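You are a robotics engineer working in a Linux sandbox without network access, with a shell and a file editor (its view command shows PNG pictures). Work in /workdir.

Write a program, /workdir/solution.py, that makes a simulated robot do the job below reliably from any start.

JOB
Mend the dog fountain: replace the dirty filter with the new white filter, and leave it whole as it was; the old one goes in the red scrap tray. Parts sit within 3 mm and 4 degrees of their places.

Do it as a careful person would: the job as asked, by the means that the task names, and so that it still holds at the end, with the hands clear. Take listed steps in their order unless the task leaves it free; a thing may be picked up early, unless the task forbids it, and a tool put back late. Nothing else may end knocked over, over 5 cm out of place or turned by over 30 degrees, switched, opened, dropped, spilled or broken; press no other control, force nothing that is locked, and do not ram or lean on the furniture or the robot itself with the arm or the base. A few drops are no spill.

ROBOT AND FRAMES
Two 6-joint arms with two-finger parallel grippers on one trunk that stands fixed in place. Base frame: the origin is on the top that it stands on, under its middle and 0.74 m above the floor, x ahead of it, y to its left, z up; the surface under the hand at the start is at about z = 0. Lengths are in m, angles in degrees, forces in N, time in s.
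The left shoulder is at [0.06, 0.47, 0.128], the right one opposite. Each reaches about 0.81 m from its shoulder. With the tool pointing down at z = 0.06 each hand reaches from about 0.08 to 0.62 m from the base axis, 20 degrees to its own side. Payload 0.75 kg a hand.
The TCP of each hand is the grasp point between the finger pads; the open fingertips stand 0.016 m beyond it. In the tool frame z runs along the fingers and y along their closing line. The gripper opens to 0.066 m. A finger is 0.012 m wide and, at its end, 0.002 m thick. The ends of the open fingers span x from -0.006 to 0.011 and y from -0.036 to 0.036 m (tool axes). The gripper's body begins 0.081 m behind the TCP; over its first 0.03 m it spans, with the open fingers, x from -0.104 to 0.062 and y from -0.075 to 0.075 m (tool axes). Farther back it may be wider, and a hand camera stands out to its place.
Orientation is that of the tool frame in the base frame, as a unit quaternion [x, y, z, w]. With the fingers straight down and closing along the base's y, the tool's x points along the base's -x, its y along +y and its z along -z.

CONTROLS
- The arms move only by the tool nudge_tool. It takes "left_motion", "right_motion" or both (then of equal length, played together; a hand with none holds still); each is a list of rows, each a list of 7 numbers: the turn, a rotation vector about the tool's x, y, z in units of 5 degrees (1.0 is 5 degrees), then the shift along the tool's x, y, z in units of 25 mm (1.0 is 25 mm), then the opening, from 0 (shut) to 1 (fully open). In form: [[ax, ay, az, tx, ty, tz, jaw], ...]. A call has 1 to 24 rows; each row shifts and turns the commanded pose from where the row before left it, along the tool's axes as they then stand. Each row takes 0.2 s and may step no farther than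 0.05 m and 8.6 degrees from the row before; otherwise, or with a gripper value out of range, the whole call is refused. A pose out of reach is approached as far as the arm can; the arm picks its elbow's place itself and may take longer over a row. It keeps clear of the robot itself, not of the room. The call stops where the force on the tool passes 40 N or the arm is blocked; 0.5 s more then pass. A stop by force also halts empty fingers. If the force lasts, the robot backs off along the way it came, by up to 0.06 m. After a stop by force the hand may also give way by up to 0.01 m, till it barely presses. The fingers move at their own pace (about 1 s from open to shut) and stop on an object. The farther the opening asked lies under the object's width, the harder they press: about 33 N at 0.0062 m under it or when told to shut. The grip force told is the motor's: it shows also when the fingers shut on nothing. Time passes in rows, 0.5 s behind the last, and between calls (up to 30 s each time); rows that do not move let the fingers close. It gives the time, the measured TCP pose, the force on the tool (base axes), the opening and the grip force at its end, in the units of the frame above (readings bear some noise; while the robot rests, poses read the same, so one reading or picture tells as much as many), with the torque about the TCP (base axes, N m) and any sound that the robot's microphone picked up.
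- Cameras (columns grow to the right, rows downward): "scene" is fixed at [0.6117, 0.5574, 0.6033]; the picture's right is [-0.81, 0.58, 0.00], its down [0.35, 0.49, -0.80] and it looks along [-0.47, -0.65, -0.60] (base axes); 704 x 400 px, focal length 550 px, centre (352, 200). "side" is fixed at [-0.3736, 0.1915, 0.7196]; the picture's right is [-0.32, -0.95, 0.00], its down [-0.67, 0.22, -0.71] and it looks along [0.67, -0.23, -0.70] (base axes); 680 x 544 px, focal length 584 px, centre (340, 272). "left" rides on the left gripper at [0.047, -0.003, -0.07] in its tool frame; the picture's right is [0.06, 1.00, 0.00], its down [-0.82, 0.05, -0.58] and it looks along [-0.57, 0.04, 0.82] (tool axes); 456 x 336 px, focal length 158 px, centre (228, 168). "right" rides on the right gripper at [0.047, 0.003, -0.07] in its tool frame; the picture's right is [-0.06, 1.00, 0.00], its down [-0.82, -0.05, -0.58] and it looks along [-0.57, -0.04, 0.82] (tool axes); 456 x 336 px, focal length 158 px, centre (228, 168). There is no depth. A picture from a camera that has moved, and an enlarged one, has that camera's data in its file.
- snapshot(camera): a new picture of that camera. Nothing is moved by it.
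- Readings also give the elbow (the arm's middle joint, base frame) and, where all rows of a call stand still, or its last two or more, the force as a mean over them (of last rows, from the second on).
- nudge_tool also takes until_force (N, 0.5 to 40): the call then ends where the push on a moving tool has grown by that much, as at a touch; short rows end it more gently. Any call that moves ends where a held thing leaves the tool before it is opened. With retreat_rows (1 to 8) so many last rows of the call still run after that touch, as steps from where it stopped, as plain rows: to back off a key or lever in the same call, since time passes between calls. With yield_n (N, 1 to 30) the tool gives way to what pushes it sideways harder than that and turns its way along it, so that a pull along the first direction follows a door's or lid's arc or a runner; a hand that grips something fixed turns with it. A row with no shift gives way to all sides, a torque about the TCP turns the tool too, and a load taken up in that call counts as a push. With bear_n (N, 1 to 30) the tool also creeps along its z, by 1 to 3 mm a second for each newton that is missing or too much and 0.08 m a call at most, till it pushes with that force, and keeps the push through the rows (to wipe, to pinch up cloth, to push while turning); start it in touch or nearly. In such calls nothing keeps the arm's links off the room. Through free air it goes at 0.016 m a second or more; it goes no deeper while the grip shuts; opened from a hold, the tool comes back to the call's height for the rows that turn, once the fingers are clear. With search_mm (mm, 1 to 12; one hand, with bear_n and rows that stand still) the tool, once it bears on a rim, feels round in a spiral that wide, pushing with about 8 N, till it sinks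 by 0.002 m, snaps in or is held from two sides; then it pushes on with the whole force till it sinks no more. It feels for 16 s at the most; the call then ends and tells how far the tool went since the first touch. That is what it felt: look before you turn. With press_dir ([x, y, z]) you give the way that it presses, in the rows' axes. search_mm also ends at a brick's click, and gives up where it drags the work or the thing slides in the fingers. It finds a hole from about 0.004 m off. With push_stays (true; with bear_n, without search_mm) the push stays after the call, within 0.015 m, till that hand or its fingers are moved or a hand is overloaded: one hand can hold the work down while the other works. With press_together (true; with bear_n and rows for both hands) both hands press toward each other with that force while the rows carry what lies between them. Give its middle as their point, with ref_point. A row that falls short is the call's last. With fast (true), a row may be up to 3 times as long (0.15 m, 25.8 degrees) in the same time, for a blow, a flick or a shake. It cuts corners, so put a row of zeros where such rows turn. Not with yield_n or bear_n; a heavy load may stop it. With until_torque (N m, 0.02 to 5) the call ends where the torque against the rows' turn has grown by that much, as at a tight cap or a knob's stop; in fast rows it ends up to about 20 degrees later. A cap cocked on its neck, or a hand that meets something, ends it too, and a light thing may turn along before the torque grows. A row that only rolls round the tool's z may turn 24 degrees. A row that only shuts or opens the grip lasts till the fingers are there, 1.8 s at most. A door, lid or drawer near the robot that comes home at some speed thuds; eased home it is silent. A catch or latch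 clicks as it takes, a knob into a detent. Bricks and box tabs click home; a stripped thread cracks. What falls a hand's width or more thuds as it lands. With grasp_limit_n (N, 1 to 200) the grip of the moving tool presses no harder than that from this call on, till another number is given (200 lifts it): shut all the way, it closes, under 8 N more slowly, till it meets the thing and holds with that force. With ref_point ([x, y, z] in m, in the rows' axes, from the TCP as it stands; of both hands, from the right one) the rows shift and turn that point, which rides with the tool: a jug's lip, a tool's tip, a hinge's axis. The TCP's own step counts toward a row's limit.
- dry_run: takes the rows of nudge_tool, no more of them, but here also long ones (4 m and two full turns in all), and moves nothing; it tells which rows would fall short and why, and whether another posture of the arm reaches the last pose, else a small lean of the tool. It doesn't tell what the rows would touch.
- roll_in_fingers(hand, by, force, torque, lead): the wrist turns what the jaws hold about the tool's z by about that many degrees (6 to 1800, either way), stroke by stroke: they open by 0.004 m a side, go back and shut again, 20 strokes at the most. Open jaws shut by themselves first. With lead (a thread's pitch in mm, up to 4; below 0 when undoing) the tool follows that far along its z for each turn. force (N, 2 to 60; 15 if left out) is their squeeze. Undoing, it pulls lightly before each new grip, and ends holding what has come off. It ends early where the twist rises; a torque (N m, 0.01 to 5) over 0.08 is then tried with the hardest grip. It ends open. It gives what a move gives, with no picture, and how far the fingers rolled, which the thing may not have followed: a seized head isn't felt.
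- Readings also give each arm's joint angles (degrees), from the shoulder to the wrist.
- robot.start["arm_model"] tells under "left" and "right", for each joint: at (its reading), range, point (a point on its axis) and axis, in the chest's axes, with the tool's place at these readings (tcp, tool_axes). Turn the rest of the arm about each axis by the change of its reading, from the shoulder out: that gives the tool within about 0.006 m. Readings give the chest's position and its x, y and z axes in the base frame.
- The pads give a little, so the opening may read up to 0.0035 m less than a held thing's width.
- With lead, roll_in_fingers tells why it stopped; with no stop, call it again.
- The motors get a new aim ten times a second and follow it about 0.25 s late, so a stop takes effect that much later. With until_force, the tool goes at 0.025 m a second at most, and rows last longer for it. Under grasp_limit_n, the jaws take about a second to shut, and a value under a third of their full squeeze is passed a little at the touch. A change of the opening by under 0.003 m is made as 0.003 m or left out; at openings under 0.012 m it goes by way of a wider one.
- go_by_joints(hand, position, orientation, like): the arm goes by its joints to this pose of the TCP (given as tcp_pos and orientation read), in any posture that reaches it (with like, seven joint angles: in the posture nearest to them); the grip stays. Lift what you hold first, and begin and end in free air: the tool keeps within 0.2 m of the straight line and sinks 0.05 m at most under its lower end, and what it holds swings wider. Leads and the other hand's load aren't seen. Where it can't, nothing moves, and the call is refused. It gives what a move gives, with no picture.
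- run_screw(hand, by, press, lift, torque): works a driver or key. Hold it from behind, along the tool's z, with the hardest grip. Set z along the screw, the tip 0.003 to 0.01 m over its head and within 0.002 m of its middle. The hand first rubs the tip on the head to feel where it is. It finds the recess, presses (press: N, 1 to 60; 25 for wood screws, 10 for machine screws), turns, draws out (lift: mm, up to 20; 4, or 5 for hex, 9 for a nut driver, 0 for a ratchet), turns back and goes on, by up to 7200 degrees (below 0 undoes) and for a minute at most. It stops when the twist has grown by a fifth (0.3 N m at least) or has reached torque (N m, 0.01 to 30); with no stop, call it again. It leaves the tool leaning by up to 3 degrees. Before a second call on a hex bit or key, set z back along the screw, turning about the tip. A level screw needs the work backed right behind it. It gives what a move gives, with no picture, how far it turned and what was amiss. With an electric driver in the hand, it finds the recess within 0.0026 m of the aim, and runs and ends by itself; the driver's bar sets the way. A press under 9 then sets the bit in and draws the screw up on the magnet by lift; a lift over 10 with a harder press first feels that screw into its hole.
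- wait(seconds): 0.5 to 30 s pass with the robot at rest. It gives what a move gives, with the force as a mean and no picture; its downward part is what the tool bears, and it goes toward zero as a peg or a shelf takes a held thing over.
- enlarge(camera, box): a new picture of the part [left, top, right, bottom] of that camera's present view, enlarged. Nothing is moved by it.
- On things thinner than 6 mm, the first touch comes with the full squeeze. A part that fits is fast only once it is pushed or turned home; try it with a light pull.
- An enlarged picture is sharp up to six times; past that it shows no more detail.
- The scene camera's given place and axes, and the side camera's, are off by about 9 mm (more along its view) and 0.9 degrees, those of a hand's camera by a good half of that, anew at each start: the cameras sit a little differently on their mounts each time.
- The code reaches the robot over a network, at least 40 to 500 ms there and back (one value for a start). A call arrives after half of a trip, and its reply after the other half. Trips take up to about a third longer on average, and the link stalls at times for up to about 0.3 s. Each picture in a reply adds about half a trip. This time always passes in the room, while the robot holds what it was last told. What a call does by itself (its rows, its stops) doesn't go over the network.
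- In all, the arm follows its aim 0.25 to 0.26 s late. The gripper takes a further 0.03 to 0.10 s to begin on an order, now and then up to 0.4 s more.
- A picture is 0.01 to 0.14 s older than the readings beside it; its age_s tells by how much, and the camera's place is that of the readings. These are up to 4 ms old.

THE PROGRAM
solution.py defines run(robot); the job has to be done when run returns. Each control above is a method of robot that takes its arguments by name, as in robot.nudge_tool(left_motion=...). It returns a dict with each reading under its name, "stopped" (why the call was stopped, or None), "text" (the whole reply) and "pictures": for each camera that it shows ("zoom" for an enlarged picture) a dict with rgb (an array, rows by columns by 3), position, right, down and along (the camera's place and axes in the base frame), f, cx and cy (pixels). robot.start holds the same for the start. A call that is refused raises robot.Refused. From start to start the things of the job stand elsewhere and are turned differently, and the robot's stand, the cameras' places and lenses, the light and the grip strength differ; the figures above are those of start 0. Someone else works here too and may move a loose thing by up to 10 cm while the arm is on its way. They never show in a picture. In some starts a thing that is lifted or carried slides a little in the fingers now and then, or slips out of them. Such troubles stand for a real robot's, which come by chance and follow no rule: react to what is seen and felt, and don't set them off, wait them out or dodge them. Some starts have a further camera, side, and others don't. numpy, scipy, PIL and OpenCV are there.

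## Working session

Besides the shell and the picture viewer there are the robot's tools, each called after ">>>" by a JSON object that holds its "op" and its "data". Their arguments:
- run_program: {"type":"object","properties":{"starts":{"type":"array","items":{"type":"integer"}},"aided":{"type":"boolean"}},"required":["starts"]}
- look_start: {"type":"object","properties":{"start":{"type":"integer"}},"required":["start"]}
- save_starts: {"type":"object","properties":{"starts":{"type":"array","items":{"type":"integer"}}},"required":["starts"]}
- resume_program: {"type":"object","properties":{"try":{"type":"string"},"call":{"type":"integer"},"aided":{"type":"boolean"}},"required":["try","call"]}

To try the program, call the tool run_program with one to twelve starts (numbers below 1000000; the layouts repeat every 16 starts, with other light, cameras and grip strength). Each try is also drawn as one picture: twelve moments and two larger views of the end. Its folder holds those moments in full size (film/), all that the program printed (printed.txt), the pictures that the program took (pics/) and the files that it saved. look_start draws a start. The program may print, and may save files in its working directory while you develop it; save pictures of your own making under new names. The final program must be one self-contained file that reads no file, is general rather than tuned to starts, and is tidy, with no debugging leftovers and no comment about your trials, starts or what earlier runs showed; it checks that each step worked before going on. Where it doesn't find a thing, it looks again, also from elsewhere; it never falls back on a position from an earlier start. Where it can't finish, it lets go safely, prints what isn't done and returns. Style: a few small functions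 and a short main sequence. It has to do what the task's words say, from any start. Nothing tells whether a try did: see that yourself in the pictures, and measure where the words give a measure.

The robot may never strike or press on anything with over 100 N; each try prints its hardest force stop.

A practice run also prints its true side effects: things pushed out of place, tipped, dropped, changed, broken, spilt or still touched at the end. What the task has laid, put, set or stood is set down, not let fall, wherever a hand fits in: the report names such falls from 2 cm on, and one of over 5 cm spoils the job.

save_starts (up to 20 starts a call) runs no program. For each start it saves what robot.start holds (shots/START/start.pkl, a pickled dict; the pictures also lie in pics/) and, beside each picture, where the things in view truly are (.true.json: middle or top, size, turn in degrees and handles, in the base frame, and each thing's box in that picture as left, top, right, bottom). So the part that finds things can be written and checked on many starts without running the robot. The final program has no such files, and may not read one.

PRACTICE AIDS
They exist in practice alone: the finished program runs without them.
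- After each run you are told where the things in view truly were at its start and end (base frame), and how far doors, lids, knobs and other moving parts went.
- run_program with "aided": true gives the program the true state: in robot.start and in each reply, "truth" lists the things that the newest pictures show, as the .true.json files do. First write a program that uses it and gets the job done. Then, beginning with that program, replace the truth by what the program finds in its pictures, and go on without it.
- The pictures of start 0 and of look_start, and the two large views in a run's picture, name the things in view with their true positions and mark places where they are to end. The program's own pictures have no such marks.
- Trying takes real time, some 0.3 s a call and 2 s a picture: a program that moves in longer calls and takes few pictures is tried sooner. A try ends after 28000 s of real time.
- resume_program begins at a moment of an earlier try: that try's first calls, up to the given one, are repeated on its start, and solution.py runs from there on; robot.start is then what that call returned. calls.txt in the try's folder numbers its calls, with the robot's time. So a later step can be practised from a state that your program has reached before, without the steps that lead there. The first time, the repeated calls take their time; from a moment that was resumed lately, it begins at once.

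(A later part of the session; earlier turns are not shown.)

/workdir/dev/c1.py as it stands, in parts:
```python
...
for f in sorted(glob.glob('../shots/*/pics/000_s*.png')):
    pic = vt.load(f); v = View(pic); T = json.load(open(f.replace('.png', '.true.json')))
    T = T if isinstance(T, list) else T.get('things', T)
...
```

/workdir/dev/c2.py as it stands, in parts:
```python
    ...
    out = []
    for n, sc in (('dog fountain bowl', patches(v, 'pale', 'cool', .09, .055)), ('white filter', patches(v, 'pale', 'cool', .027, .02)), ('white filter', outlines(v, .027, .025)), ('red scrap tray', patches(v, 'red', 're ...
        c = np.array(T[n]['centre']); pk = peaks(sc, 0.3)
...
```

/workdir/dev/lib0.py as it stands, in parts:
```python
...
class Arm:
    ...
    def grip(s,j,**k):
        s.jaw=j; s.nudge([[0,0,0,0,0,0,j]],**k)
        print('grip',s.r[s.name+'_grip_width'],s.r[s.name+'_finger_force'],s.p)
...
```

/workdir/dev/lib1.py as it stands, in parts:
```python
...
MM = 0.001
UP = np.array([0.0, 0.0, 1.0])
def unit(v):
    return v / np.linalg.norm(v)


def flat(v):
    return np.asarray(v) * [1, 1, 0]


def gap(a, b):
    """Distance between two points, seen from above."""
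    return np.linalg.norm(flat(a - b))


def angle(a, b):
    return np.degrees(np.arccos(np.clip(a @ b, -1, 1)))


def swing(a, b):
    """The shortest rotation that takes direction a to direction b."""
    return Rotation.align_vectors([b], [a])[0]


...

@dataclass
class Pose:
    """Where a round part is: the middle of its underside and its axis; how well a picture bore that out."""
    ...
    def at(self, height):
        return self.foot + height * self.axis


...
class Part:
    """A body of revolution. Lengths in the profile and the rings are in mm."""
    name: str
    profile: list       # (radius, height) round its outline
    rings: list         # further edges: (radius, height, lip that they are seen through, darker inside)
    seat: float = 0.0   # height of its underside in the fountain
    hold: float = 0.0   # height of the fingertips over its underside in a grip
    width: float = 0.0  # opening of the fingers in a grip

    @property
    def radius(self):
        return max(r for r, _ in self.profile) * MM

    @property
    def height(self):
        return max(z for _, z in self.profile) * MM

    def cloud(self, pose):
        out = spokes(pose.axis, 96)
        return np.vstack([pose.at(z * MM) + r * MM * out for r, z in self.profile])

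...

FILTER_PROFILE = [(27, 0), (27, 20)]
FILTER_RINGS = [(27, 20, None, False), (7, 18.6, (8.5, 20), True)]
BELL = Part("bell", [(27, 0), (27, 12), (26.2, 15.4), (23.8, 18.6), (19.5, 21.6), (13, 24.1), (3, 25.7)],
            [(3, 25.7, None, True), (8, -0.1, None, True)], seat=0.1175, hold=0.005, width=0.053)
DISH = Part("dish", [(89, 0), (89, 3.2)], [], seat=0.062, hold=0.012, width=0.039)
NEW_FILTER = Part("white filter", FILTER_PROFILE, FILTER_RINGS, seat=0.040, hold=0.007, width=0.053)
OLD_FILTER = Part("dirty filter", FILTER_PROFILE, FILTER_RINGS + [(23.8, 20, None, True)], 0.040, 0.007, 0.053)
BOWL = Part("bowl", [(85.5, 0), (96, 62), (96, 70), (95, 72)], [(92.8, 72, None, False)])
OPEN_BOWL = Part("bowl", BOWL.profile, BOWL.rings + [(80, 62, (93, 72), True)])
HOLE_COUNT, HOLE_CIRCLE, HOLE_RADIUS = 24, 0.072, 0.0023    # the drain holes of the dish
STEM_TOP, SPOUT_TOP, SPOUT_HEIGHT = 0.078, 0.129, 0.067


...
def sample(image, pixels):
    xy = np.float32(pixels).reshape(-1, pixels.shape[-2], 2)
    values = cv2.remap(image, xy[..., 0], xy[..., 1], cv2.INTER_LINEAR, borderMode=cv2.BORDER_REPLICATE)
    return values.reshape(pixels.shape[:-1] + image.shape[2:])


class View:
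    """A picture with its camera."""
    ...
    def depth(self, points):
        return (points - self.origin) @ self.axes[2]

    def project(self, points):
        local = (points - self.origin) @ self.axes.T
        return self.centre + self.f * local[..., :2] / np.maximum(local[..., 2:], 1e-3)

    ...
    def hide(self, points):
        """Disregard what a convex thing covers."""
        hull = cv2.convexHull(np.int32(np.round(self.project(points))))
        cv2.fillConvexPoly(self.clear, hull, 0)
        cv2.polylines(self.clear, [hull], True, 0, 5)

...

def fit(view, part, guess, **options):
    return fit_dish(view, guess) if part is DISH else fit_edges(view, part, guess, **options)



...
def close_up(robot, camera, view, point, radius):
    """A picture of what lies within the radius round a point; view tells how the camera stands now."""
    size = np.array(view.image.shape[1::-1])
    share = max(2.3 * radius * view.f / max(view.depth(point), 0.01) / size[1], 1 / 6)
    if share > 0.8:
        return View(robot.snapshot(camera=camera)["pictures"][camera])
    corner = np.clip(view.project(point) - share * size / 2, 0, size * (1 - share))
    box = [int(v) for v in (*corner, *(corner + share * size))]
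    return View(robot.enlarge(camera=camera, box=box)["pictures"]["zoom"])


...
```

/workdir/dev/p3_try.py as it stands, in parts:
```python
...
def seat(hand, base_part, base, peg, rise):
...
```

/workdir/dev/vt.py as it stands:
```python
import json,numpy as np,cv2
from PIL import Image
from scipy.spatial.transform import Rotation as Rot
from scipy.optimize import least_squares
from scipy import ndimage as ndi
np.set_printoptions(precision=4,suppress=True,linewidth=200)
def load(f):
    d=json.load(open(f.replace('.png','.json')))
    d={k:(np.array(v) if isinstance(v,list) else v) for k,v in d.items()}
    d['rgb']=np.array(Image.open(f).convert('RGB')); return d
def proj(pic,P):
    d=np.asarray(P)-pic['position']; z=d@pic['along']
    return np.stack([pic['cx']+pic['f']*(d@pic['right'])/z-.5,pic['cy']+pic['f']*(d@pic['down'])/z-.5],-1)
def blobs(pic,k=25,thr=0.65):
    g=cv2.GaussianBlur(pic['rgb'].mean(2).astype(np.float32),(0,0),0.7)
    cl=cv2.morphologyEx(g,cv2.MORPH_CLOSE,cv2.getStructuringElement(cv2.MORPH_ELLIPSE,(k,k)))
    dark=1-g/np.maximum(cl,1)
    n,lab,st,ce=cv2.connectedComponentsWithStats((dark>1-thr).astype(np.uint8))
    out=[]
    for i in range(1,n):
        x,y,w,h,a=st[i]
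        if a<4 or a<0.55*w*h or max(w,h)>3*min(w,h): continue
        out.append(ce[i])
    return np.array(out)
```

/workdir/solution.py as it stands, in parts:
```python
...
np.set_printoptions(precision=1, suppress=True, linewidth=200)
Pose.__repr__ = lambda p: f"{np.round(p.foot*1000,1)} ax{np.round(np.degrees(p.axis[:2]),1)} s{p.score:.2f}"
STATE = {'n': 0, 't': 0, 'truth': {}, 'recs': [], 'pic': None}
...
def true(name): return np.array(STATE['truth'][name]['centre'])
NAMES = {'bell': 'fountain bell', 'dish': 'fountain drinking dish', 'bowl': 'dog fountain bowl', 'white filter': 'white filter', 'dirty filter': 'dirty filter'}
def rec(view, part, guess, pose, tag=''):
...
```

View /tmp/a.png

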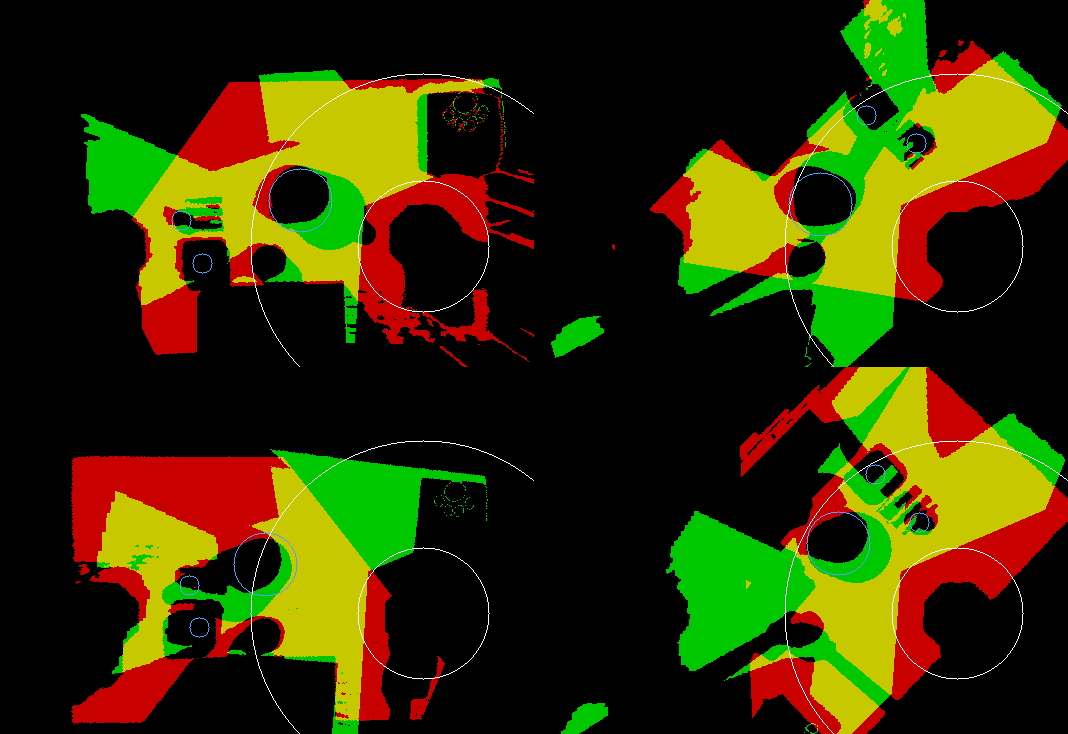

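```bash
cd /workdir/dev; mkdir -p old; cp p1_vision.py p2_hand.py p3_try.py hooks.py old/
python3 - <<'EOF'
s = open('p1_vision.py').read()
a = s.index('@dataclass\nclass Part:'); b = s.index('    @property\n    def radius')
s = s[:a] + '''@dataclass(eq=False)
class Part:
    """A body of revolution. Lengths in the profile and the rings are in mm."""
    name: str
    colour: str
    profile: list           # (radius, height) round its outline
    rings: list             # further edges: (radius, height, lip that they are seen through, darker inside)
    levels: tuple = (0.0,)  # heights at which its underside may be found
    seat: float = 0.0       # height of its underside in the fountain
    hold: float = 0.0       # height of the fingertips over its underside in a grip
    width: float = 0.0      # opening of the fingers in a grip

''' + s[b:]
a = s.index('FILTER_PROFILE = '); b = s.index('HOLE_COUNT, HOLE_CIRCLE')
s = s[:a] + '''FILTER_RINGS = [(27, 20, None, False), (7, 18.6, (8.5, 20), True)]
FILTER = dict(profile=[(27, 0), (27, 20)], levels=(0.005, 0.04), seat=0.040, hold=0.007, width=0.053)
NEW_FILTER = Part("white filter", "pale", rings=FILTER_RINGS, **FILTER)
OLD_FILTER = Part("dirty filter", "warm", rings=FILTER_RINGS + [(23.8, 20, None, True)], **FILTER)
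BELL = Part("bell", "pale", [(27, 0), (27, 12), (26.2, 15.4), (23.8, 18.6), (19.5, 21.6), (13, 24.1), (3, 25.7)],
            [(3, 25.7, None, True), (8, -0.1, None, True)], (0.0, 0.065, 0.1175), seat=0.1175, hold=0.005, width=0.053)
DISH = Part("dish", "pale", [(89, 0), (89, 3.2)], [], (0.0, 0.062), seat=0.062, hold=0.012, width=0.039)
BOWL = Part("bowl", "cool", [(85.5, 0), (96, 62), (96, 70), (95, 72)], [(92.8, 72, None, False)])
OPEN_BOWL = Part("bowl", "cool", BOWL.profile, BOWL.rings + [(80, 62, (93, 72), True)])
TRAY = Part("scrap tray", "red", [(60, 0), (60, 20)], [])
''' + s[b:]
s = s.replace("HOLE_COUNT, HOLE_CIRCLE, HOLE_RADIUS = 24, 0.072, 0.0023    # the drain holes of the dish", "HOLE_COUNT, HOLE_CIRCLE = 24, 0.072     # the drain holes of the dish")
s = s.replace("STEM_TOP, SPOUT_TOP, SPOUT_HEIGHT = 0.078, 0.129, 0.067", "STEM_TOP, SPOUT_TOP, TRAY_FLOOR = 0.078, 0.129, 0.004")
s = s[:s.index('def fit(view, part, guess')].rstrip() + '\n'
open('p1_vision.py', 'w').write(s)
EOF
cat > p1b_find.py <<'EOF'


def fit(view, part, guess, reach=0.004, slack=(0.01, 5)):
    """The pose of the part near the guess, or None where the picture does not bear it out."""
    pose = fit_dish(view, guess) if part is DISH else fit_edges(view, part, guess, reach, slack)
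    likely = -0.05 < pose.foot[2] < max(guess.foot[2], *part.levels) + 0.05 and angle(pose.axis, guess.axis) < 30
    return pose if pose.score > 0.45 and likely else None


# ---------------------------------------------------------------- searching the table

CELL = 0.003
GRID = np.stack(np.meshgrid(np.arange(-0.3, 0.8, CELL), np.arange(-0.8, 0.8, CELL), 0.0, indexing="ij"), -1)[:, :, 0]


def colours(view):
    """Masks of the picture, judged against the wood of the table so that the camera's colour cast drops out."""
    r, g, b = np.moveaxis(view.image, 2, 0)
    tones = np.dstack([r - b, r - g, g])
    wooden = (r - b > 0.3) & (r - g < 0.5 * (r - b)) & (view.clear > 0)
    warm, red, light = np.moveaxis(tones - (np.median(tones[wooden], axis=0) if wooden.any() else 0), 2, 0)
    return {"wood": (abs(warm) < 0.17) & (abs(red) < 0.08) & (light > -0.9), "red": red - 0.5 * warm > 0.22,
            "warm": warm > -0.38, "cool": warm < -0.38, "pale": (warm < -0.38) & (light > -0.35)}


def from_above(view, image, height):
    """The image laid on a level plane, and where the view shows that plane."""
    points = GRID + height * UP
    pixels, rays = view.project(points), points - view.origin
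    steep = (view.depth(points) > 0.02) & (rays[..., 2] < -0.35 * np.linalg.norm(rays, axis=2))
    return sample(np.float32(image), pixels), np.float32(steep & (sample(view.clear, pixels) > 0.99))


def band(inner, outer):
    """A ring-shaped kernel for the grid, and the direction of each of its cells."""
    ticks = np.arange(-int(outer / CELL), int(outer / CELL) + 1) * CELL
    places = ticks[:, None] + 1j * ticks
    kernel = (abs(places) >= inner) & (abs(places) <= outer)
    return kernel / kernel.sum(), np.angle(places)


def coverage(view, mask, height, inner, outer):
    """For each cell of the grid, the share of a ring round it that the mask fills."""
    (laid, seen), (kernel, _) = from_above(view, mask, height), band(inner, outer)
    return cv2.filter2D(laid * seen, -1, kernel) / cv2.filter2D(seen, -1, kernel).clip(0.5)


def roundness(view, height, radius):
    """For each cell of the grid, the share of a circle round it that follows an edge."""
    image, seen = from_above(view, view.image, height)
    slope = sum(k * cv2.Sobel(cv2.GaussianBlur(image, (0, 0), 0.7), cv2.CV_32F, dx, 1 - dx) for k, dx in ((1, 0), (1j, 1)))
    edge = (slope ** 2).sum(2) / ((abs(slope) ** 2).sum(2) + 0.06) * seen
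    kernel, direction = band(radius - CELL, radius + CELL)
    return sum(cv2.filter2D(np.float32(part), -1, kernel * wave(2 * direction))
               for part, wave in ((edge.real, np.cos), (edge.imag, np.sin)))


def candidates(view, part):
    """Poses at which a wide picture may show the part, the likeliest first."""
    mask, found = colours(view)[part.colour], []
    for level in part.levels:
        height = level + 0.8 * part.height
        inside = coverage(view, mask, height, 0, 0.9 * part.radius)
        score = inside - coverage(view, mask, height, 1.2 * part.radius + 0.005, 1.5 * part.radius + 0.015)
        if part is not TRAY:
            score = (0.6 * score.clip(0) + roundness(view, height, part.radius)) * (inside > 0.5)
        for cell in zip(*np.nonzero((score == ndimage.maximum_filter(score, 21)) & (score > 0.45))):
            found.append(Pose(GRID[cell] + level * UP, UP, score[cell]))
    return sorted(found, key=lambda pose: -pose.score)
EOF
cat > p2_hand.py <<'EOF'


# ---------------------------------------------------------------- cameras and hands

TIP = np.array([0.004, 0.0, 0.016])     # middle of the fingertips, in the tool frame
TIP_CORNER = np.array([0.0095, 0.033, 0.016])
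FINGER = MM * np.array([[11, -0.5, 17], [11, 3, 17], [-2, -0.5, 17], [20, 8, -28], [20, 50, -28],
                        [20, 50, -55], [-30, 50, -55], [-30, 3, -45]])
WRIST_LENGTH, ARM_REACH = 0.216, 0.575
HOVER, LOOKOUT, TRUNK_BERTH = 0.2, 0.33, 0.16


class Trouble(Exception):
    """A step did not work; it may be tried again."""


class Camera:
    """A fixed camera."""

    def __init__(self, robot, name):
        self.robot, self.name, self.lens = robot, name, View(robot.start["pictures"][name])

    def mounted(self, view):
        return view

    def look(self, point=None, radius=0.0):
        """The whole picture, or a close-up of what lies within the radius round a point."""
        lens, size = self.mounted(self.lens), np.array(self.lens.image.shape[1::-1])
        share = 1.0 if point is None else max(2.3 * radius * lens.f / max(lens.depth(point), 0.01) / size[1], 1 / 6)
        if share > 0.8:
            return self.mounted(View(self.robot.snapshot(camera=self.name)["pictures"][self.name]))
        corner = np.clip(lens.project(point) - share * size / 2, 0, size * (1 - share))
        box = [int(v) for v in (*corner, *(corner + share * size))]
        return self.mounted(View(self.robot.enlarge(camera=self.name, box=box)["pictures"]["zoom"]))

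    def measure(self, part, guess, **options):
        return fit(self.look(guess.at(part.height / 2), part.radius + 0.015), part, guess, **options)


class Hand(Camera):
    """One arm with its camera. Its places are those of the fingertips; its axes allow for the droop that was seen."""

    def __init__(self, robot, name):
        super().__init__(robot, name)
        self.reading = robot.start
        self.shoulder = np.add(robot.start["chest position"], robot.start["arm_model"][name]["point"][1])
        self.jaw, self.lean = 1.0, 0.0
        self.held = None                    # the part in the fingers
        self.grip = None                    # and its pose in the tool frame
        self.droop = Rotation.identity()    # in the axes of the arm's upright plane
        self.mount = np.zeros(3)            # how far the camera sits from its given place
        self.camera = self.read_axes.inv().apply([self.lens.origin - self.tcp, *self.lens.axes])

    @property
    def tcp(self):
        return np.array(self.reading[f"{self.name}_tcp_pos"])

    @property
    def read_axes(self):
        return Rotation.from_quat(self.reading[f"{self.name}_orientation"])

    @property
    def opening(self):
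        return self.reading[f"{self.name}_grip_width"]

    @property
    def axes(self):
        return self.correction(self.tcp) * self.read_axes

    @property
    def tip(self):
        return self.tcp + self.axes.apply(TIP)

    @property
    def load(self):
        """The pose of the held part."""
        return Pose(self.tcp + self.axes.apply(self.grip.foot), self.axes.apply(self.grip.axis))

    def note_grip(self, pose):
        self.grip = Pose(*self.axes.inv().apply([pose.foot - self.tcp, pose.axis]))

    def facing(self, point):
        x, y, _ = point - self.shoulder
        return Rotation.from_euler("z", np.arctan2(y, x))

    def correction(self, point):
        return self.facing(point) * self.droop * self.facing(point).inv()

    def stance(self, point, lean):
        """Fingers down, closing across the arm, leaning away from the shoulder."""
        return self.facing(point) * Rotation.from_euler("y", 180 - lean, degrees=True)

    def lean_for(self, *points):
        """The least lean with which the fingertips reach the space above all the points."""
        for lean in range(0, 45, 3):
            wrists = [flat(p) + 0.13 * UP - self.stance(p, lean).apply([0, 0, WRIST_LENGTH]) for p in points]
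            if np.linalg.norm(wrists - self.shoulder, axis=1).max() < ARM_REACH:
                break
        return lean

    def rows(self, tip, axes, step):
        goal = tip - axes.apply(TIP)
        turn = (self.read_axes.inv() * self.correction(goal).inv() * axes).as_rotvec()
        count = int(max(np.linalg.norm(goal - self.tcp) / step, np.degrees(np.linalg.norm(turn)) / 6)) + 1
        on_the_way = self.read_axes * Rotation.from_rotvec(np.outer(np.arange(count), turn / count))
        return [[*map(float, np.degrees(turn) / 5 / count), *map(float, shift / 0.025 / count), self.jaw]
                for shift in on_the_way.inv().apply(goal - self.tcp)]

    def nudge(self, rows, **options):
        """Run rows; tells why they were stopped, if they were."""
        for first in range(0, len(rows), 24):
            self.reading = self.robot.nudge_tool(**{f"{self.name}_motion": rows[first:first + 24]}, **options)
            if self.held and self.opening < self.held.width - 0.008:
                part, self.held = self.held, None
                raise Trouble(f"the {part.name} slipped out of the fingers")
            if self.reading["stopped"]:
                return self.reading["stopped"]

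    def move(self, tip, axes=None, within=0.02, step=0.03):
        """Go in a straight line, then make up for what the soft joints fell short by."""
        axes = self.axes if axes is None else axes
        for _ in range(4):
            if reason := self.nudge(self.rows(tip, axes, step)):
                raise Trouble(f"the {self.name} arm was {reason}")
            if np.linalg.norm(self.tip - tip) < within:
                return
        if np.linalg.norm(self.tip - tip) > 0.02:
            raise Trouble(f"the {self.name} hand does not get to its place")

    def rise(self, height):
        if self.tip[2] < height - 0.01:
            self.move(flat(self.tip) + height * UP, step=0.015)

    def travel(self, tip, axes):
        """Move, giving the robot's trunk a berth."""
        way = tip - self.tip
        share = -flat(self.tip) @ way / max(flat(way) @ way, 1e-9)
        nearest = self.tip + share * way
        if 0.1 < share < 0.9 and np.linalg.norm(flat(nearest)) < TRUNK_BERTH - 0.01:
            turn = Rotation.from_rotvec(share * (axes * self.axes.inv()).as_rotvec())
            self.move(TRUNK_BERTH * unit(flat(nearest)) + nearest[2] * UP, turn * self.axes)
        self.move(tip, axes)

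    def hover(self, point):
        """Go where the camera has a free view of a point on the table."""
        axes = self.stance(point, self.lean)
        tip = flat(point) - axes.apply([0.05 if self.held else 0, 0, HOVER / np.cos(np.radians(self.lean))])
        if np.linalg.norm(tip - self.tip) > 0.02 or (axes * self.axes.inv()).magnitude() > 0.08:
            self.rise(HOVER)
            self.travel(tip, axes)

    def look_out(self, heading):
        """Go high up near the shoulder, facing so many degrees toward the robot's other side."""
        out = Rotation.from_euler("z", -np.sign(self.shoulder[1]) * heading, degrees=True).apply([0.24, 0, 0])
        tip = flat(self.shoulder) + out + LOOKOUT * UP
        if np.linalg.norm(tip - self.tip) > 0.03:
            self.rise(HOVER)
            self.travel(tip, self.stance(tip, 14))

    def holding_at(self, foot):
        """The fingertips' place and the axes that stand the held part upright at a point."""
        axes = self.stance(foot, self.lean)
        axes = swing(axes.apply(self.grip.axis), UP) * axes
        return foot + axes.apply(TIP - self.grip.foot), axes

    def set_jaw(self, jaw):
        self.jaw = jaw
        self.nudge([[0, 0, 0, 0, 0, 0, jaw]])

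    def mounted(self, view):
        view.origin = self.tcp + self.axes.apply(self.camera[0] + self.mount)
        view.axes = self.axes.apply(self.camera[1:])
        for side in (-1, 1):
            view.hide(self.tcp + self.axes.apply((FINGER + [0, self.opening / 2, 0]) * [1, side, 1]))
        return view

    def look_past_load(self):
        """A wide picture of what lies beyond the held part; notes how that part now sits in the fingers."""
        view = self.look()
        if self.held:
            pose = fit(view, self.held, self.load, slack=(0.006, 6)) or fit(view, self.held, self.load, 0.01, (0.015, 20))
            self.note_grip(pose or self.load)
            view.hide(self.held.cloud(self.load))
        return view

    def level_by(self, pose):
        """Learn the droop from the seen pose of a part that stands level, and return that pose put right."""
        turn, facing = swing(pose.axis, UP), self.facing(self.tcp)
        self.droop = facing.inv() * turn * facing * self.droop
        return Pose(self.tcp + turn.apply(pose.foot - self.tcp), UP, pose.score)

    def find_fingertips(self):
        """Learn where the camera sits from the open fingertips, seen against something lighter."""
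        corners = self.tcp + self.axes.apply(TIP_CORNER * [[1, -1, 1], [1, 1, 1]])
        view = self.look(corners.mean(0), 0.036)
        grey, expected = view.image.mean(2), view.project(corners)
        dark = grey < np.mean([np.median(grey[view.clear == 0]), np.median(grey[:int(expected[:, 1].min())])])
        labels, _ = ndimage.label(ndimage.binary_opening(dark, iterations=2))
        rows, columns = np.indices(grey.shape)
        pixels = []
        for side, corner in zip((-1, 1), expected):
            near = np.hypot(columns - corner[0], rows - corner[1]) < 0.2 * view.f
            near &= side * (columns - expected[:, 0].mean()) > 0
            finger = near & (labels == np.bincount(labels[near & (view.clear == 0)], minlength=2)[1:].argmax() + 1)
            row, column = np.unravel_index(np.argmax(np.where(finger, -0.8 * side * columns - rows, -np.inf)), grey.shape)
            pixels.append([column, row])
        across = np.cross(view.rays(np.array(pixels))[:, None], np.eye(3)).reshape(6, 3)
        wanted = (across.reshape(2, 3, 3) @ (corners - view.origin)[:, :, None]).ravel()
        shift = np.linalg.lstsq(across, wanted, rcond=None)[0]
        mount = self.mount + self.axes.inv().apply(shift)
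        if np.linalg.norm(across @ shift - wanted) < 0.0012 and np.linalg.norm(mount) < 0.025:
            self.mount = mount
EOF
cat > p3_job.py <<'EOF'


# ---------------------------------------------------------------- the workplace

HEADINGS = (85, 25)
ROUGH = dict(reach=0.012, slack=(0.03, 12))


class Bench:
    """The robot, and what it has seen of the table."""

    def __init__(self, robot):
        self.hands = [Hand(robot, name) for name in ("left", "right")]
        self.cameras = [Camera(robot, name) for name in ("scene", "side") if name in robot.start["pictures"]]
        self.places = {}    # where each part was last seen or put
        self.bare = None    # the cells of the grid that are bare table

    def place(self, part):
        if part not in self.places:
            self.search(part)
        return self.places[part].foot

    def sight(self, camera, part):
        """Look the part up in a wide picture and bear it out in a close-up."""
        view = camera.look_past_load() if isinstance(camera, Hand) else camera.look()
        for guess in candidates(view, part)[:4]:
            if pose := guess if part is TRAY else camera.measure(part, guess, **ROUGH):
                return pose

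    def viewpoints(self, hands):
        yield from self.cameras
        for hand in hands:
            for heading in HEADINGS:
                hand.look_out(heading)
                yield hand

    def search(self, part):
        for camera in self.viewpoints(self.hands):
            if pose := self.sight(camera, part):
                self.places[part] = pose
                return
        raise Trouble(f"the {part.name} is nowhere to be seen")

    def hand_for(self, *parts):
        """The hand that best reaches all these parts; the other one gets out of the way."""
        points = [self.place(part) for part in parts]
        hand, other = sorted(self.hands, key=lambda hand: max(gap(hand.shoulder, point) for point in points))
        other.look_out(0)
        hand.lean = hand.lean_for(*points)
        return hand

    def approach(self, hand, part):
        """Hover over the part and measure it; look round for it if it has gone."""
        for _ in range(4):
            hand.lean = max(hand.lean, hand.lean_for(self.place(part)))
            hand.hover(self.place(part))
            guess = self.places[part]
            pose = part is not TRAY and hand.measure(part, guess, **ROUGH) or self.sight(hand, part)
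            if not pose:
                self.search(part)
                continue
            self.places[part] = pose
            if gap(pose.foot, guess.foot) < 0.035:
                return pose
        raise Trouble(f"the {part.name} can't be made out from above")

    def survey(self, hand, part):
        """Measure the dish or the open bowl of the fountain closely, and true up the hand's camera by it."""
        pose = self.approach(hand, part)
        hand.find_fingertips()
        pose = self.places[part] = hand.level_by(hand.measure(part, pose, reach=0.008, slack=(0.02, 10)) or pose)
        self.places[OPEN_BOWL] = Pose(pose.at(-part.seat))
        return pose

    def free_spot(self, hand, part):
        """A bare place near the fountain, with room for the part and the hand."""
        if self.bare is None:
            views = (camera.look() for camera in self.viewpoints([hand]))
            self.bare = np.any([np.prod(from_above(view, colours(view)["wood"], 0), axis=0) > 0.5 for view in views], axis=0)
        room = ndimage.distance_transform_edt(ndimage.binary_closing(self.bare, iterations=2)) * CELL
        for other, pose in self.places.items():
            berth = {OPEN_BOWL: 0.11, NEW_FILTER: 0.1, TRAY: 0.085}.get(other, other.radius - 0.02)
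            if other is not part:
                room = np.minimum(room, gap(GRID, pose.foot) - berth)
        reach = gap(GRID, hand.shoulder)
        room *= (0.22 < reach) & (reach < 0.5) & (np.linalg.norm(GRID, axis=2) > TRUNK_BERTH)
        worth = room.clip(None, max(0.09, part.radius + 0.04)) - 0.06 * gap(GRID, self.place(OPEN_BOWL))
        best = np.unravel_index(np.argmax(np.where(room > part.radius + 0.015, worth, -1)), room.shape)
        if room[best] <= part.radius + 0.015:
            raise Trouble(f"there is no room to put the {part.name} down")
        return GRID[best]


# ---------------------------------------------------------------- handling

def pick_up(bench, hand, part):
    """Close in on the part, looking again on the way, grip it and draw it off along its axis."""
    pose = bench.approach(hand, part)
    top = SPOUT_TOP - DISH.seat if part is DISH else part.height
    for height, within in ((top + 0.02, 0.005), (part.hold + 0.004, 0.003), (part.hold, 0.002)):
        hand.move(pose.at(height), swing(UP, pose.axis) * hand.stance(pose.foot, hand.lean), within, 0.015)
        if height > part.hold and not (pose := hand.measure(part, pose, reach=0.006)):
            raise Trouble(f"the {part.name} is no longer where it was")
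    bench.places[part] = pose
    hand.set_jaw(0.0)
    if abs(hand.opening - part.width) > 0.004:
        raise Trouble(f"the fingers did not get hold of the {part.name}")
    hand.held = part
    hand.note_grip(pose)
    hand.look_past_load()
    tip, axes = hand.tip, hand.axes
    for height in (0.012, 0.03):
        hand.move(tip + height * pose.axis, axes, step=0.005)


def carry(hand, spot, height):
    """Take the held part to over a spot, with its underside at a height."""
    hand.rise(hand.tip[2] + height - hand.load.foot[2])
    hand.travel(*hand.holding_at(flat(spot) + height * UP))
    hand.look_past_load()


def lower(hand, spot):
    """Lower the held part onto a spot till it stands; raises if it comes to rest too high."""
    for _ in range(4):
        before = hand.tip[2]
        hand.nudge(hand.rows(*hand.holding_at(spot - 0.012 * UP), 0.003), until_force=6)
        if hand.load.foot[2] < spot[2] + 0.004 or before - hand.tip[2] < 0.0015:
            break
    if hand.load.foot[2] > spot[2] + 0.009:
        raise Trouble(f"something is in the way of the {hand.held.name}")


def let_go(bench, hand):
    bench.places[hand.held], hand.held = hand.load, None
    hand.set_jaw(1.0)
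    hand.move(hand.tip + 0.03 * UP, step=0.008)


def set_down(bench, hand, spot):
    hand.move(*hand.holding_at(spot + 0.03 * UP), within=0.005)
    lower(hand, spot)
    let_go(bench, hand)


def put_on_peg(hand, base_part, base, peg):
    """Line the held part up over the peg by sight, and lower it to its seat."""
    over = peg - base_part.seat
    carry(hand, base.foot, base.at(over)[2] + 0.016)
    for height, within in ((over + 0.012, 0.003), (over + 0.005, 0.0015)):
        for _ in range(3):
            hand.move(*hand.holding_at(base.at(height)), within, 0.005)
            seen = fit(hand.look_past_load(), base_part, base, slack=(0.004, 1.5))
            base = Pose(seen.foot) if seen else base
            if gap(base.foot, hand.load.foot) < within + 0.0005:
                break
    lower(hand, base.at(hand.held.seat - base_part.seat))


def check_seated(bench, hand, part, base_part):
    """Make sure by sight that the part sits level and at its height on the other."""
    pose = bench.approach(hand, part)
    base = hand.measure(base_part, Pose(pose.at(base_part.seat - part.seat), pose.axis))
    pose = base and hand.measure(part, pose, slack=(0.006, 4))
    if not pose or np.linalg.norm(pose.foot - base.at(part.seat - base_part.seat)) > 0.004 or angle(pose.axis, base.axis) > 4:
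        raise Trouble(f"the {part.name} does not sit in its place")


# ---------------------------------------------------------------- the steps

def size_up(bench):
    for hand in bench.hands:
        hand.look_out(0)
    for part in (NEW_FILTER, TRAY):
        bench.search(part)
    hand = bench.hand_for(DISH)
    dish = bench.survey(hand, DISH)
    for part in (BELL, OLD_FILTER):
        bench.places[part] = Pose(dish.at(part.seat - DISH.seat))


def take_off(bench, part):
    hand = bench.hand_for(part, OPEN_BOWL)
    table = bench.place(OPEN_BOWL)[2]
    if part is BELL:
        spot = bench.free_spot(hand, DISH)
        dish, bench.places[DISH] = bench.places[DISH], Pose(spot)
        spot = bench.free_spot(hand, BELL)
        bench.places[DISH] = dish
    else:
        spot = bench.free_spot(hand, DISH)
    pick_up(bench, hand, part)
    carry(hand, spot, table + (SPOUT_TOP if part is BELL else STEM_TOP) + 0.02)
    set_down(bench, hand, spot + table * UP)


def scrap_old_filter(bench):
    hand = bench.hand_for(OLD_FILTER, TRAY, OPEN_BOWL)
    table = bench.survey(hand, OPEN_BOWL).foot[2]
    pick_up(bench, hand, OLD_FILTER)
    tray = bench.approach(hand, TRAY)
    carry(hand, tray.foot, 0.08)
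    set_down(bench, hand, flat(tray.foot) + (table + TRAY_FLOOR) * UP)
    if gap(bench.approach(hand, OLD_FILTER).foot, bench.approach(hand, TRAY).foot) > 0.04:
        raise Trouble("the dirty filter is not in the tray")


def put_in(bench, part):
    base_part, peg = (DISH, SPOUT_TOP) if part is BELL else (OPEN_BOWL, STEM_TOP)
    hand = bench.hand_for(part, base_part)
    base = bench.survey(hand, base_part)
    pick_up(bench, hand, part)
    put_on_peg(hand, base_part, base, peg)
    if part is BELL:
        hand.nudge(hand.rows(hand.tip - 0.04 * UP, hand.axes, 0.002), until_force=18)
    let_go(bench, hand)
    check_seated(bench, hand, part, BOWL if part is DISH else base_part)


def recover(bench):
    """Free the hands after a step went wrong."""
    for hand in bench.hands:
        if hand.held:
            table = bench.place(OPEN_BOWL)[2]
            spot = bench.free_spot(hand, hand.held)
            carry(hand, spot, table + SPOUT_TOP + 0.02)
            set_down(bench, hand, spot + table * UP)
        elif hand.jaw < 1:
            hand.set_jaw(1.0)
        hand.rise(HOVER)


def attempt(bench, step, *parts):
    for _ in range(4):
        try:
            recover(bench)
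            step(bench, *parts)
            return True
        except Trouble as trouble:
            print(f"Trouble: {trouble}.")
    return False


STEPS = [("find the fountain, the white filter and the tray", size_up),
         ("take the bell off", take_off, BELL),
         ("take the dish off", take_off, DISH),
         ("put the dirty filter in the tray", scrap_old_filter),
         ("put the white filter in", put_in, NEW_FILTER),
         ("put the dish back", put_in, DISH),
         ("press the bell back on", put_in, BELL)]


def withdraw(bench):
    for hand in bench.hands:
        hand.look_out(0)


def run(robot):
    bench = Bench(robot)
    for done, (_, *step) in enumerate(STEPS):
        if not attempt(bench, *step):
            print("Not done:", "; ".join(name for name, *_ in STEPS[done:]))
            break
    attempt(bench, withdraw)
EOF
sed -i 's/    return np.linalg.norm(flat(a - b))/    return np.linalg.norm(flat(a - b), axis=-1)/; s/"""Distance between two points, seen from above."""/"""Distance between points, seen from above."""/' p1_vision.py
cat > hooks.py <<'EOF'


# ---- development hooks
import pickle, traceback, time
np.set_printoptions(precision=1, suppress=True, linewidth=200)
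Pose.__repr__ = lambda p: f"{np.round(p.foot*1000,1)} ax{np.round(np.degrees(p.axis[:2]),1)} s{p.score:.2f}"
Part.__repr__ = lambda p: p.name
Hand.__repr__ = Camera.__repr__ = lambda p: p.name
Bench.__repr__ = lambda p: ''
STATE = {'n': 0, 't': 0, 'truth': {}, 'recs': [], 'pic': None, 'lines': [], 'rep': None}
def log(*a): STATE['lines'].append(f"[{STATE['n']} {STATE['t']:.0f}s] " + ' '.join(map(str, a)))
def say(*a): log(*a); print(STATE['lines'][-1][:200])
NAMES = {'bell': 'fountain bell', 'dish': 'fountain drinking dish', 'bowl': 'dog fountain bowl', 'white filter': 'white filter', 'dirty filter': 'dirty filter'}
def truths(): return ' '.join(f"{k.split()[0] if 'filter' in k else k.split()[-1]}={np.round(np.array(t['centre'])*1000).astype(int).tolist()}/{t.get('tilt')}" for k, t in STATE['truth'].items() if k in list(NAMES.values()) + ['fountain spout', 'red scrap tray'])
def recorded(f):
    def g(view, *a):
        part, guess = (DISH, a[0]) if f.__name__ == 'fit_dish' else a[:2]
        pose = f(view, *a)
        t = STATE['truth'].get(NAMES[part.name]); extra = ''
        if t: extra = f"-true {np.round((pose.at(t['size'][2]/2)-t['centre'])*1000,1)} tilt {t['tilt']}"
        log(f'      fit#{len(STATE["recs"])}', part.name, pose, 'moved', (pose.foot - guess.foot) * 1000, extra)
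        STATE['recs'].append(dict(n=STATE['n'], part=part.name, rings=len(part.rings), guess=(guess.foot, guess.axis), pose=(pose.foot, pose.axis, pose.score), truth=dict(STATE['truth']), args=a[2:],
            origin=view.origin, axes=view.axes, f=view.f, centre=view.centre, clear=np.packbits(view.clear > 0), png=cv2.imencode('.png', STATE['pic'][..., ::-1])[1]))
        return pose
    return g
fit_dish, fit_edges = recorded(fit_dish), recorded(fit_edges)
def traced(f, after=None):
    def g(*a, **k):
        log('>', f.__name__, *[x * 1000 if isinstance(x, np.ndarray) else x for x in a])
        r = f(*a, **k)
        if after: log('<', f.__name__, after(r, *a))
        return r
    return g
force = lambda h: h.reading[h.name + '_contact_force']
for _n, _a in dict(pick_up=lambda r, b, h, p: (h.grip, h.opening, h.lean), lower=lambda r, h, s, *a: ((h.load.foot - s) * 1000, force(h)), put_on_peg=None, check_seated=None, carry=lambda r, h, *a: (h.grip, h.opening),
                   let_go=lambda *a: truths()).items():
    globals()[_n] = traced(globals()[_n], _a)
for _n, _a in dict(search=lambda r, b, p: b.places[p], sight=lambda r, *a: r, free_spot=lambda r, *a: r * 1000, survey=lambda r, b, h, p: (r, h.mount * 1000, h.droop.as_rotvec(degrees=True))).items():
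    setattr(Bench, _n, traced(getattr(Bench, _n), _a))
def _trouble(self, text): Exception.__init__(self, text); say('TROUBLE', text); log(truths())
Trouble.__init__ = _trouble
class Spy:
    def __init__(s, r): s.r = r; s.start = r.start; s.Refused = r.Refused; s.note(r.start)
    def note(s, rep):
        STATE['t'] = rep.get('t', STATE['t'])
        for t in rep.get('truth', []): STATE['truth'][t['name']] = t
        for p in rep.get('pictures', {}).values(): STATE['pic'] = p['rgb']
    def __getattr__(s, k):
        def f(**kw):
            rep = getattr(s.r, k)(**kw); STATE['n'] += 1; s.note(rep)
            if k == 'nudge_tool':
                h = 'left' if 'left_motion' in kw else 'right'; m = np.array(kw[h + '_motion'])
                log('        .', h[0], len(m), m[:, 3:6].sum(0) * 25, '->', np.array(rep[h + '_tcp_pos']) * 1000, rep[h + '_contact_force'], rep[h + '_grip_width'], kw.get('until_force', ''))
            if rep.get('stopped'): (log if 'as was asked' in rep['stopped'] else say)('STOPPED', rep['stopped'][:150])
            for l in rep.get('text', '').splitlines():
                if any(w in l for w in ('heard', 'slid', 'short')): (log if l in ('heard: pop', 'heard: snap', 'heard: snap, snap') else say)('TEXT', l)
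            return rep
        return f
_run = run
def run(robot):
    try: _run(Spy(robot))
    except Exception: print(traceback.format_exc()[-900:])
    print('sounds:', [l.split('heard: ')[1] for l in STATE['lines'] if 'heard: ' in l])
    open('log.txt', 'w').write('\n'.join(STATE['lines']) + '\n')
    pickle.dump(STATE['recs'], open('recs.pkl', 'wb'))
EOF
cat > build.sh <<'EOF'
#!/bin/bash
cd /workdir/dev
cat p1_vision.py p1b_find.py p2_hand.py p3_job.py > lib1.py
if [ "$1" = final ]; then cp lib1.py ../solution.py; else cat lib1.py hooks.py > ../solution.py; fi
python3 -c "import runpy; runpy.run_path('/workdir/solution.py')" && wc -l ../solution.py
EOF
chmod +x build.sh; ./build.sh
cat > c4.py <<'EOF'
from c2 import *
bad = 0
def test(tag, v, T):
    out = []
    for n, part, dz in (('fountain drinking dish', DISH, .013), ('white filter', NEW_FILTER, .01), ('red scrap tray', TRAY, .013)):
        if n not in T: out.append('-'.ljust(26)); continue
        c = np.array(T[n]['centre']); pk = candidates(v, part)
        out.append(' '.join(f"{p.score:.2f}" + (f"*{gap(p.foot, c) * 1000:.0f}" if gap(p.foot, c) < .06 else '') for p in pk[:4]).ljust(30))
    print(tag.ljust(19), '|'.join(out))
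for f in sorted(glob.glob('../shots/[0-9]/pics/000_s*.png')):
    T = json.load(open(f.replace('.png', '.true.json'))); T = T if isinstance(T, list) else T.get('things', T)
    test(f.split('/')[2] + f[-10:-4], View(vt.load(f)), {t['name']: t for t in T})
EOF
time python3 c4.py
```

```text
878 ../solution.py
0_scene             0.85*15 0.80*52 0.80*16 0.70  |1.41*39 1.40*5 1.32 1.32      |0.95*8                        
00_side             1.09*5 0.99 0.57 0.55         |1.45*6 1.41*19 0.90 0.78      |0.95*12                       
1_scene             1.17*16 0.81 0.75*13 0.60     |1.44*8 1.37 1.36 1.36*39      |0.94*10                       
10_side             1.08*4 1.04*56 0.89*53 0.55   |1.47*4 1.43*21 1.34 1.32      |0.97*12                       
2_scene             1.43*22 1.13*51 0.85*16 0.67  |1.32*53 1.30*16 0.96 0.89     |0.98*23                       
20_side             1.46*9 1.42*15 0.67 0.62      |1.50*5 1.50*13 0.95 0.89      |0.99*5                        
3_scene             1.14*17 0.82*17 0.77*58 0.67  |1.41*23 1.41*38 1.01 0.94     |0.57*18                       
30_side             1.31*5 0.90 0.88*11 0.86      |1.44*8 1.41*14 1.37 1.33      |0.99*6                        
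4_scene             1.23*6 1.01*36 0.95 0.86*11   |1.42*19 1.40*35 0.99 0.92     |-                         
40_side             0.86*28 0.85*22 0.85 0.83     |1.36*28 1.35*26 1.06 1.04     |-                         
5_scene             1.17*21 1.02*55 0.67 0.57     |1.46*14 1.45*43 1.37 1.35     |0.97*17                       
50_side             1.36*11 0.96*50 0.63 0.52     |1.50*9 1.46*18 1.37 1.34      |0.99*7                        
6_scene             1.12*14 0.77*19 0.72 0.65     |1.36 1.34 1.33*17 1.29*16     |0.97*9                        
60_side             1.42*12 1.39*23 0.83 0.70     |1.51*14 1.50*9 0.87 0.84      |0.99*11                       
7_scene             1.19*11 0.89*16 0.64 0.61     |1.31*55 1.24*8 0.90 0.88      |0.59*26                       
70_side             1.32*4 0.95*59 0.92*12 0.60   |1.44*7 1.39*22 1.38 1.34      |0.65*16                       
8_scene             1.14*21 0.93*34 0.87 0.85*43  |1.44*34 1.42*20 0.97 0.93     |0.95*25                       
80_side             1.33*8 0.98*18 0.89 0.65      |1.47*8 1.46*15 0.88 0.84      |0.97*6                        
9_scene             1.27*21 0.81*24 0.79*49 0.78  |1.51*17 1.50*20 1.29 1.29     |0.98*19                       
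90_side             1.05*5 1.03*37 0.63 0.59      |1.47*2 1.46*31 0.91 0.84      |0.98*7                        
real	0m12.432s
user	0m11.338s
sys	0m1.635s
```

```bash
cd /workdir/dev; sed -i 's/for guess in candidates(view, part)\[:4\]:/for guess in candidates(view, part)[:6]:/' p3_job.py; ./build.sh
```

```text
878 ../solution.py
```

>>> {"op": "run_program", "data": {"starts": [1,2], "aided": true}}

```text
start 1: the program ran to its end; ended at 183 s after 146 calls; force stops 0; side effects: none; picture: runs/014_start1/film.png
truly, at the start (base frame, m): dog fountain bowl middle [0.175, -0.066, 0.039], turned 90.0 degrees; white filter middle [0.179, 0.208, 0.018], turned 152.0 degrees; fountain drinking dish middle [0.175, -0.066, 0.075], turned 90.0 degrees; fountain spout middle [0.175, -0.066, 0.095], turned 90.0 degrees; fountain bell middle [0.175, -0.066, 0.13], turned 90.0 degrees; scrap tray top [0.01, 0.187, 0.004], turned 87.0 degrees; filter board middle [0.159, 0.185, 0.004], turned 69.0 degrees; red scrap tray middle [0.01, 0.187, 0.013], turned 87.0 degrees
truly, at the end (base frame, m): dog fountain bowl middle [0.175, -0.066, 0.039], turned 90.0 degrees; white filter middle [0.179, 0.208, 0.018], turned 152.0 degrees; fountain drinking dish middle [0.405, -0.149, 0.013], turned 59.0 degrees; fountain spout middle [0.406, -0.148, 0.034], turned 59.0 degrees; fountain bell middle [0.066, -0.234, 0.013], turned 101.0 degrees; dirty filter middle [0.012, 0.186, 0.014], turned 68.0 degrees; scrap tray top [0.01, 0.187, 0.004], turned 87.0 degrees; orange t-shirt middle [0.38, -0.561, 0.011], its own corners (two of the hem, then the upper outer ends) [[0.26, -0.585, 0.013], [0.262, -0.52, 0.009], [0.348, -0.491, 0.009], [0.347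, -0.634, 0.011]], the middle of its top edge [0.255, -0.564, 0.008], 27% lying open
[114 137s] TROUBLE the white filter is no longer where it was
Trouble: the white filter is no longer where it was.
[124 151s] TROUBLE the white filter is no longer where it was
Trouble: the white filter is no longer where it was.
[133 163s] TROUBLE the white filter is no longer where it was
Trouble: the white filter is no longer where it was.
[144 177s] TROUBLE the white filter is no longer where it was
Trouble: the white filter is no longer where it was.
Not done: put the white filter in; put the dish back; press the bell back on
sounds: ['pop', 'pop']

start 2: the program ran to its end; ended at 270 s after 179 calls; force stops 0; side effects: none; picture: runs/014_start2/film.png
truly, at the start (base frame, m): dog fountain bowl middle [0.273, -0.113, 0.039], turned -61.0 degrees; white filter middle [0.334, -0.356, 0.017], turned -50.0 degrees; fountain drinking dish middle [0.273, -0.113, 0.075], turned -61.0 degrees; fountain spout middle [0.273, -0.113, 0.095], turned -61.0 degrees; fountain bell middle [0.273, -0.113, 0.13], turned -61.0 degrees; scrap tray top [0.479, -0.222, 0.004], turned -49.0 degrees; filter board middle [0.378, -0.315, 0.004], turned -45.0 degrees; red scrap tray middle [0.479, -0.222, 0.013], turned -49.0 degrees
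truly, at the end (base frame, m): dog fountain bowl middle [0.273, -0.113, 0.039], turned -61.0 degrees; white filter middle [0.381, -0.468, 0.01], turned -62.0 degrees; fountain drinking dish middle [0.049, -0.201, 0.013], turned -24.0 degrees; fountain spout middle [0.048, -0.201, 0.034], turned -24.0 degrees; fountain bell middle [0.512, -0.377, 0.013], turned -109.0 degrees; dirty filter middle [0.481, -0.221, 0.014], turned -80.0 degrees; scrap tray top [0.479, -0.222, 0.004], turned -49.0 degrees; filter board middle [0.378, -0.315, 0.004], turned -45.0 degrees
[80 117s] TEXT right hand out of reach, approached as far as the arm can: row 9 (row 9: the arm is stretched; short by 0.019 m and 2.0 degrees)
[123 176s] TROUBLE something is in the way of the white filter
Trouble: something is in the way of the white filter.
[160 236s] TROUBLE something is in the way of the white filter
Trouble: something is in the way of the white filter.
[165 244s] STOPPED stopped in row 1 (right hand): the held thing left the tool; the commanded pose is now the measured one
[165 244s] TROUBLE the white filter slipped out of the fingers
Trouble: the white filter slipped out of the fingers.
[176 263s] TROUBLE the white filter is no longer where it was
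Trouble: the white filter is no longer where it was.
Not done: put the white filter in; put the dish back; press the bell back on
sounds: ['pop', 'pop']
```

```bash
ls -la --time-style=full-iso /workdir/runs/014*/
```

```text
/workdir/runs/014_start1/:
total 12616
drwxr-xr-x  4 agent agent     4096 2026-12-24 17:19:50.768289726 +0000 .
drwxr-xr-x 18 agent agent     4096 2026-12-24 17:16:08.016280331 +0000 ..
-rw-r--r--  1 agent agent     3007 1970-01-01 00:00:00.000000000 +0000 calls.txt
drwxr-xr-x  2 agent agent     4096 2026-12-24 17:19:50.752289726 +0000 film
-rw-r--r--  1 agent agent  1765947 1970-01-01 00:00:00.000000000 +0000 film.png
-rw-r--r--  1 agent agent    18543 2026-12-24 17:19:32.772933775 +0000 log.txt
drwxr-xr-x  2 agent agent     4096 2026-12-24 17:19:27.259856931 +0000 pics
-rw-r--r--  1 agent agent      560 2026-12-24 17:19:32.770007673 +0000 printed.txt
-rw-r--r--  1 agent agent 11057456 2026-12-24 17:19:32.776288968 +0000 recs.pkl
-rw-r--r--  1 agent agent    42052 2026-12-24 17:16:06.892401488 +0000 solution.py

/workdir/runs/014_start2/:
total 12916
drwxr-xr-x  4 agent agent     4096 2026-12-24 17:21:28.176293835 +0000 .
drwxr-xr-x 18 agent agent     4096 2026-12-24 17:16:08.016280331 +0000 ..
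-rw-r--r--  1 agent agent     3775 1970-01-01 00:00:00.000000000 +0000 calls.txt
drwxr-xr-x  2 agent agent     4096 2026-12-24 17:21:28.156293834 +0000 film
-rw-r--r--  1 agent agent  1748537 1970-01-01 00:00:00.000000000 +0000 film.png
-rw-r--r--  1 agent agent    25199 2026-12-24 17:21:07.874939937 +0000 log.txt
drwxr-xr-x  2 agent agent     4096 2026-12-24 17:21:01.677723684 +0000 pics
-rw-r--r--  1 agent agent      833 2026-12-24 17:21:07.872292979 +0000 printed.txt
-rw-r--r--  1 agent agent 11375311 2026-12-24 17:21:07.880292979 +0000 recs.pkl
-rw-r--r--  1 agent agent    42052 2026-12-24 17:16:08.019935634 +0000 solution.py
```

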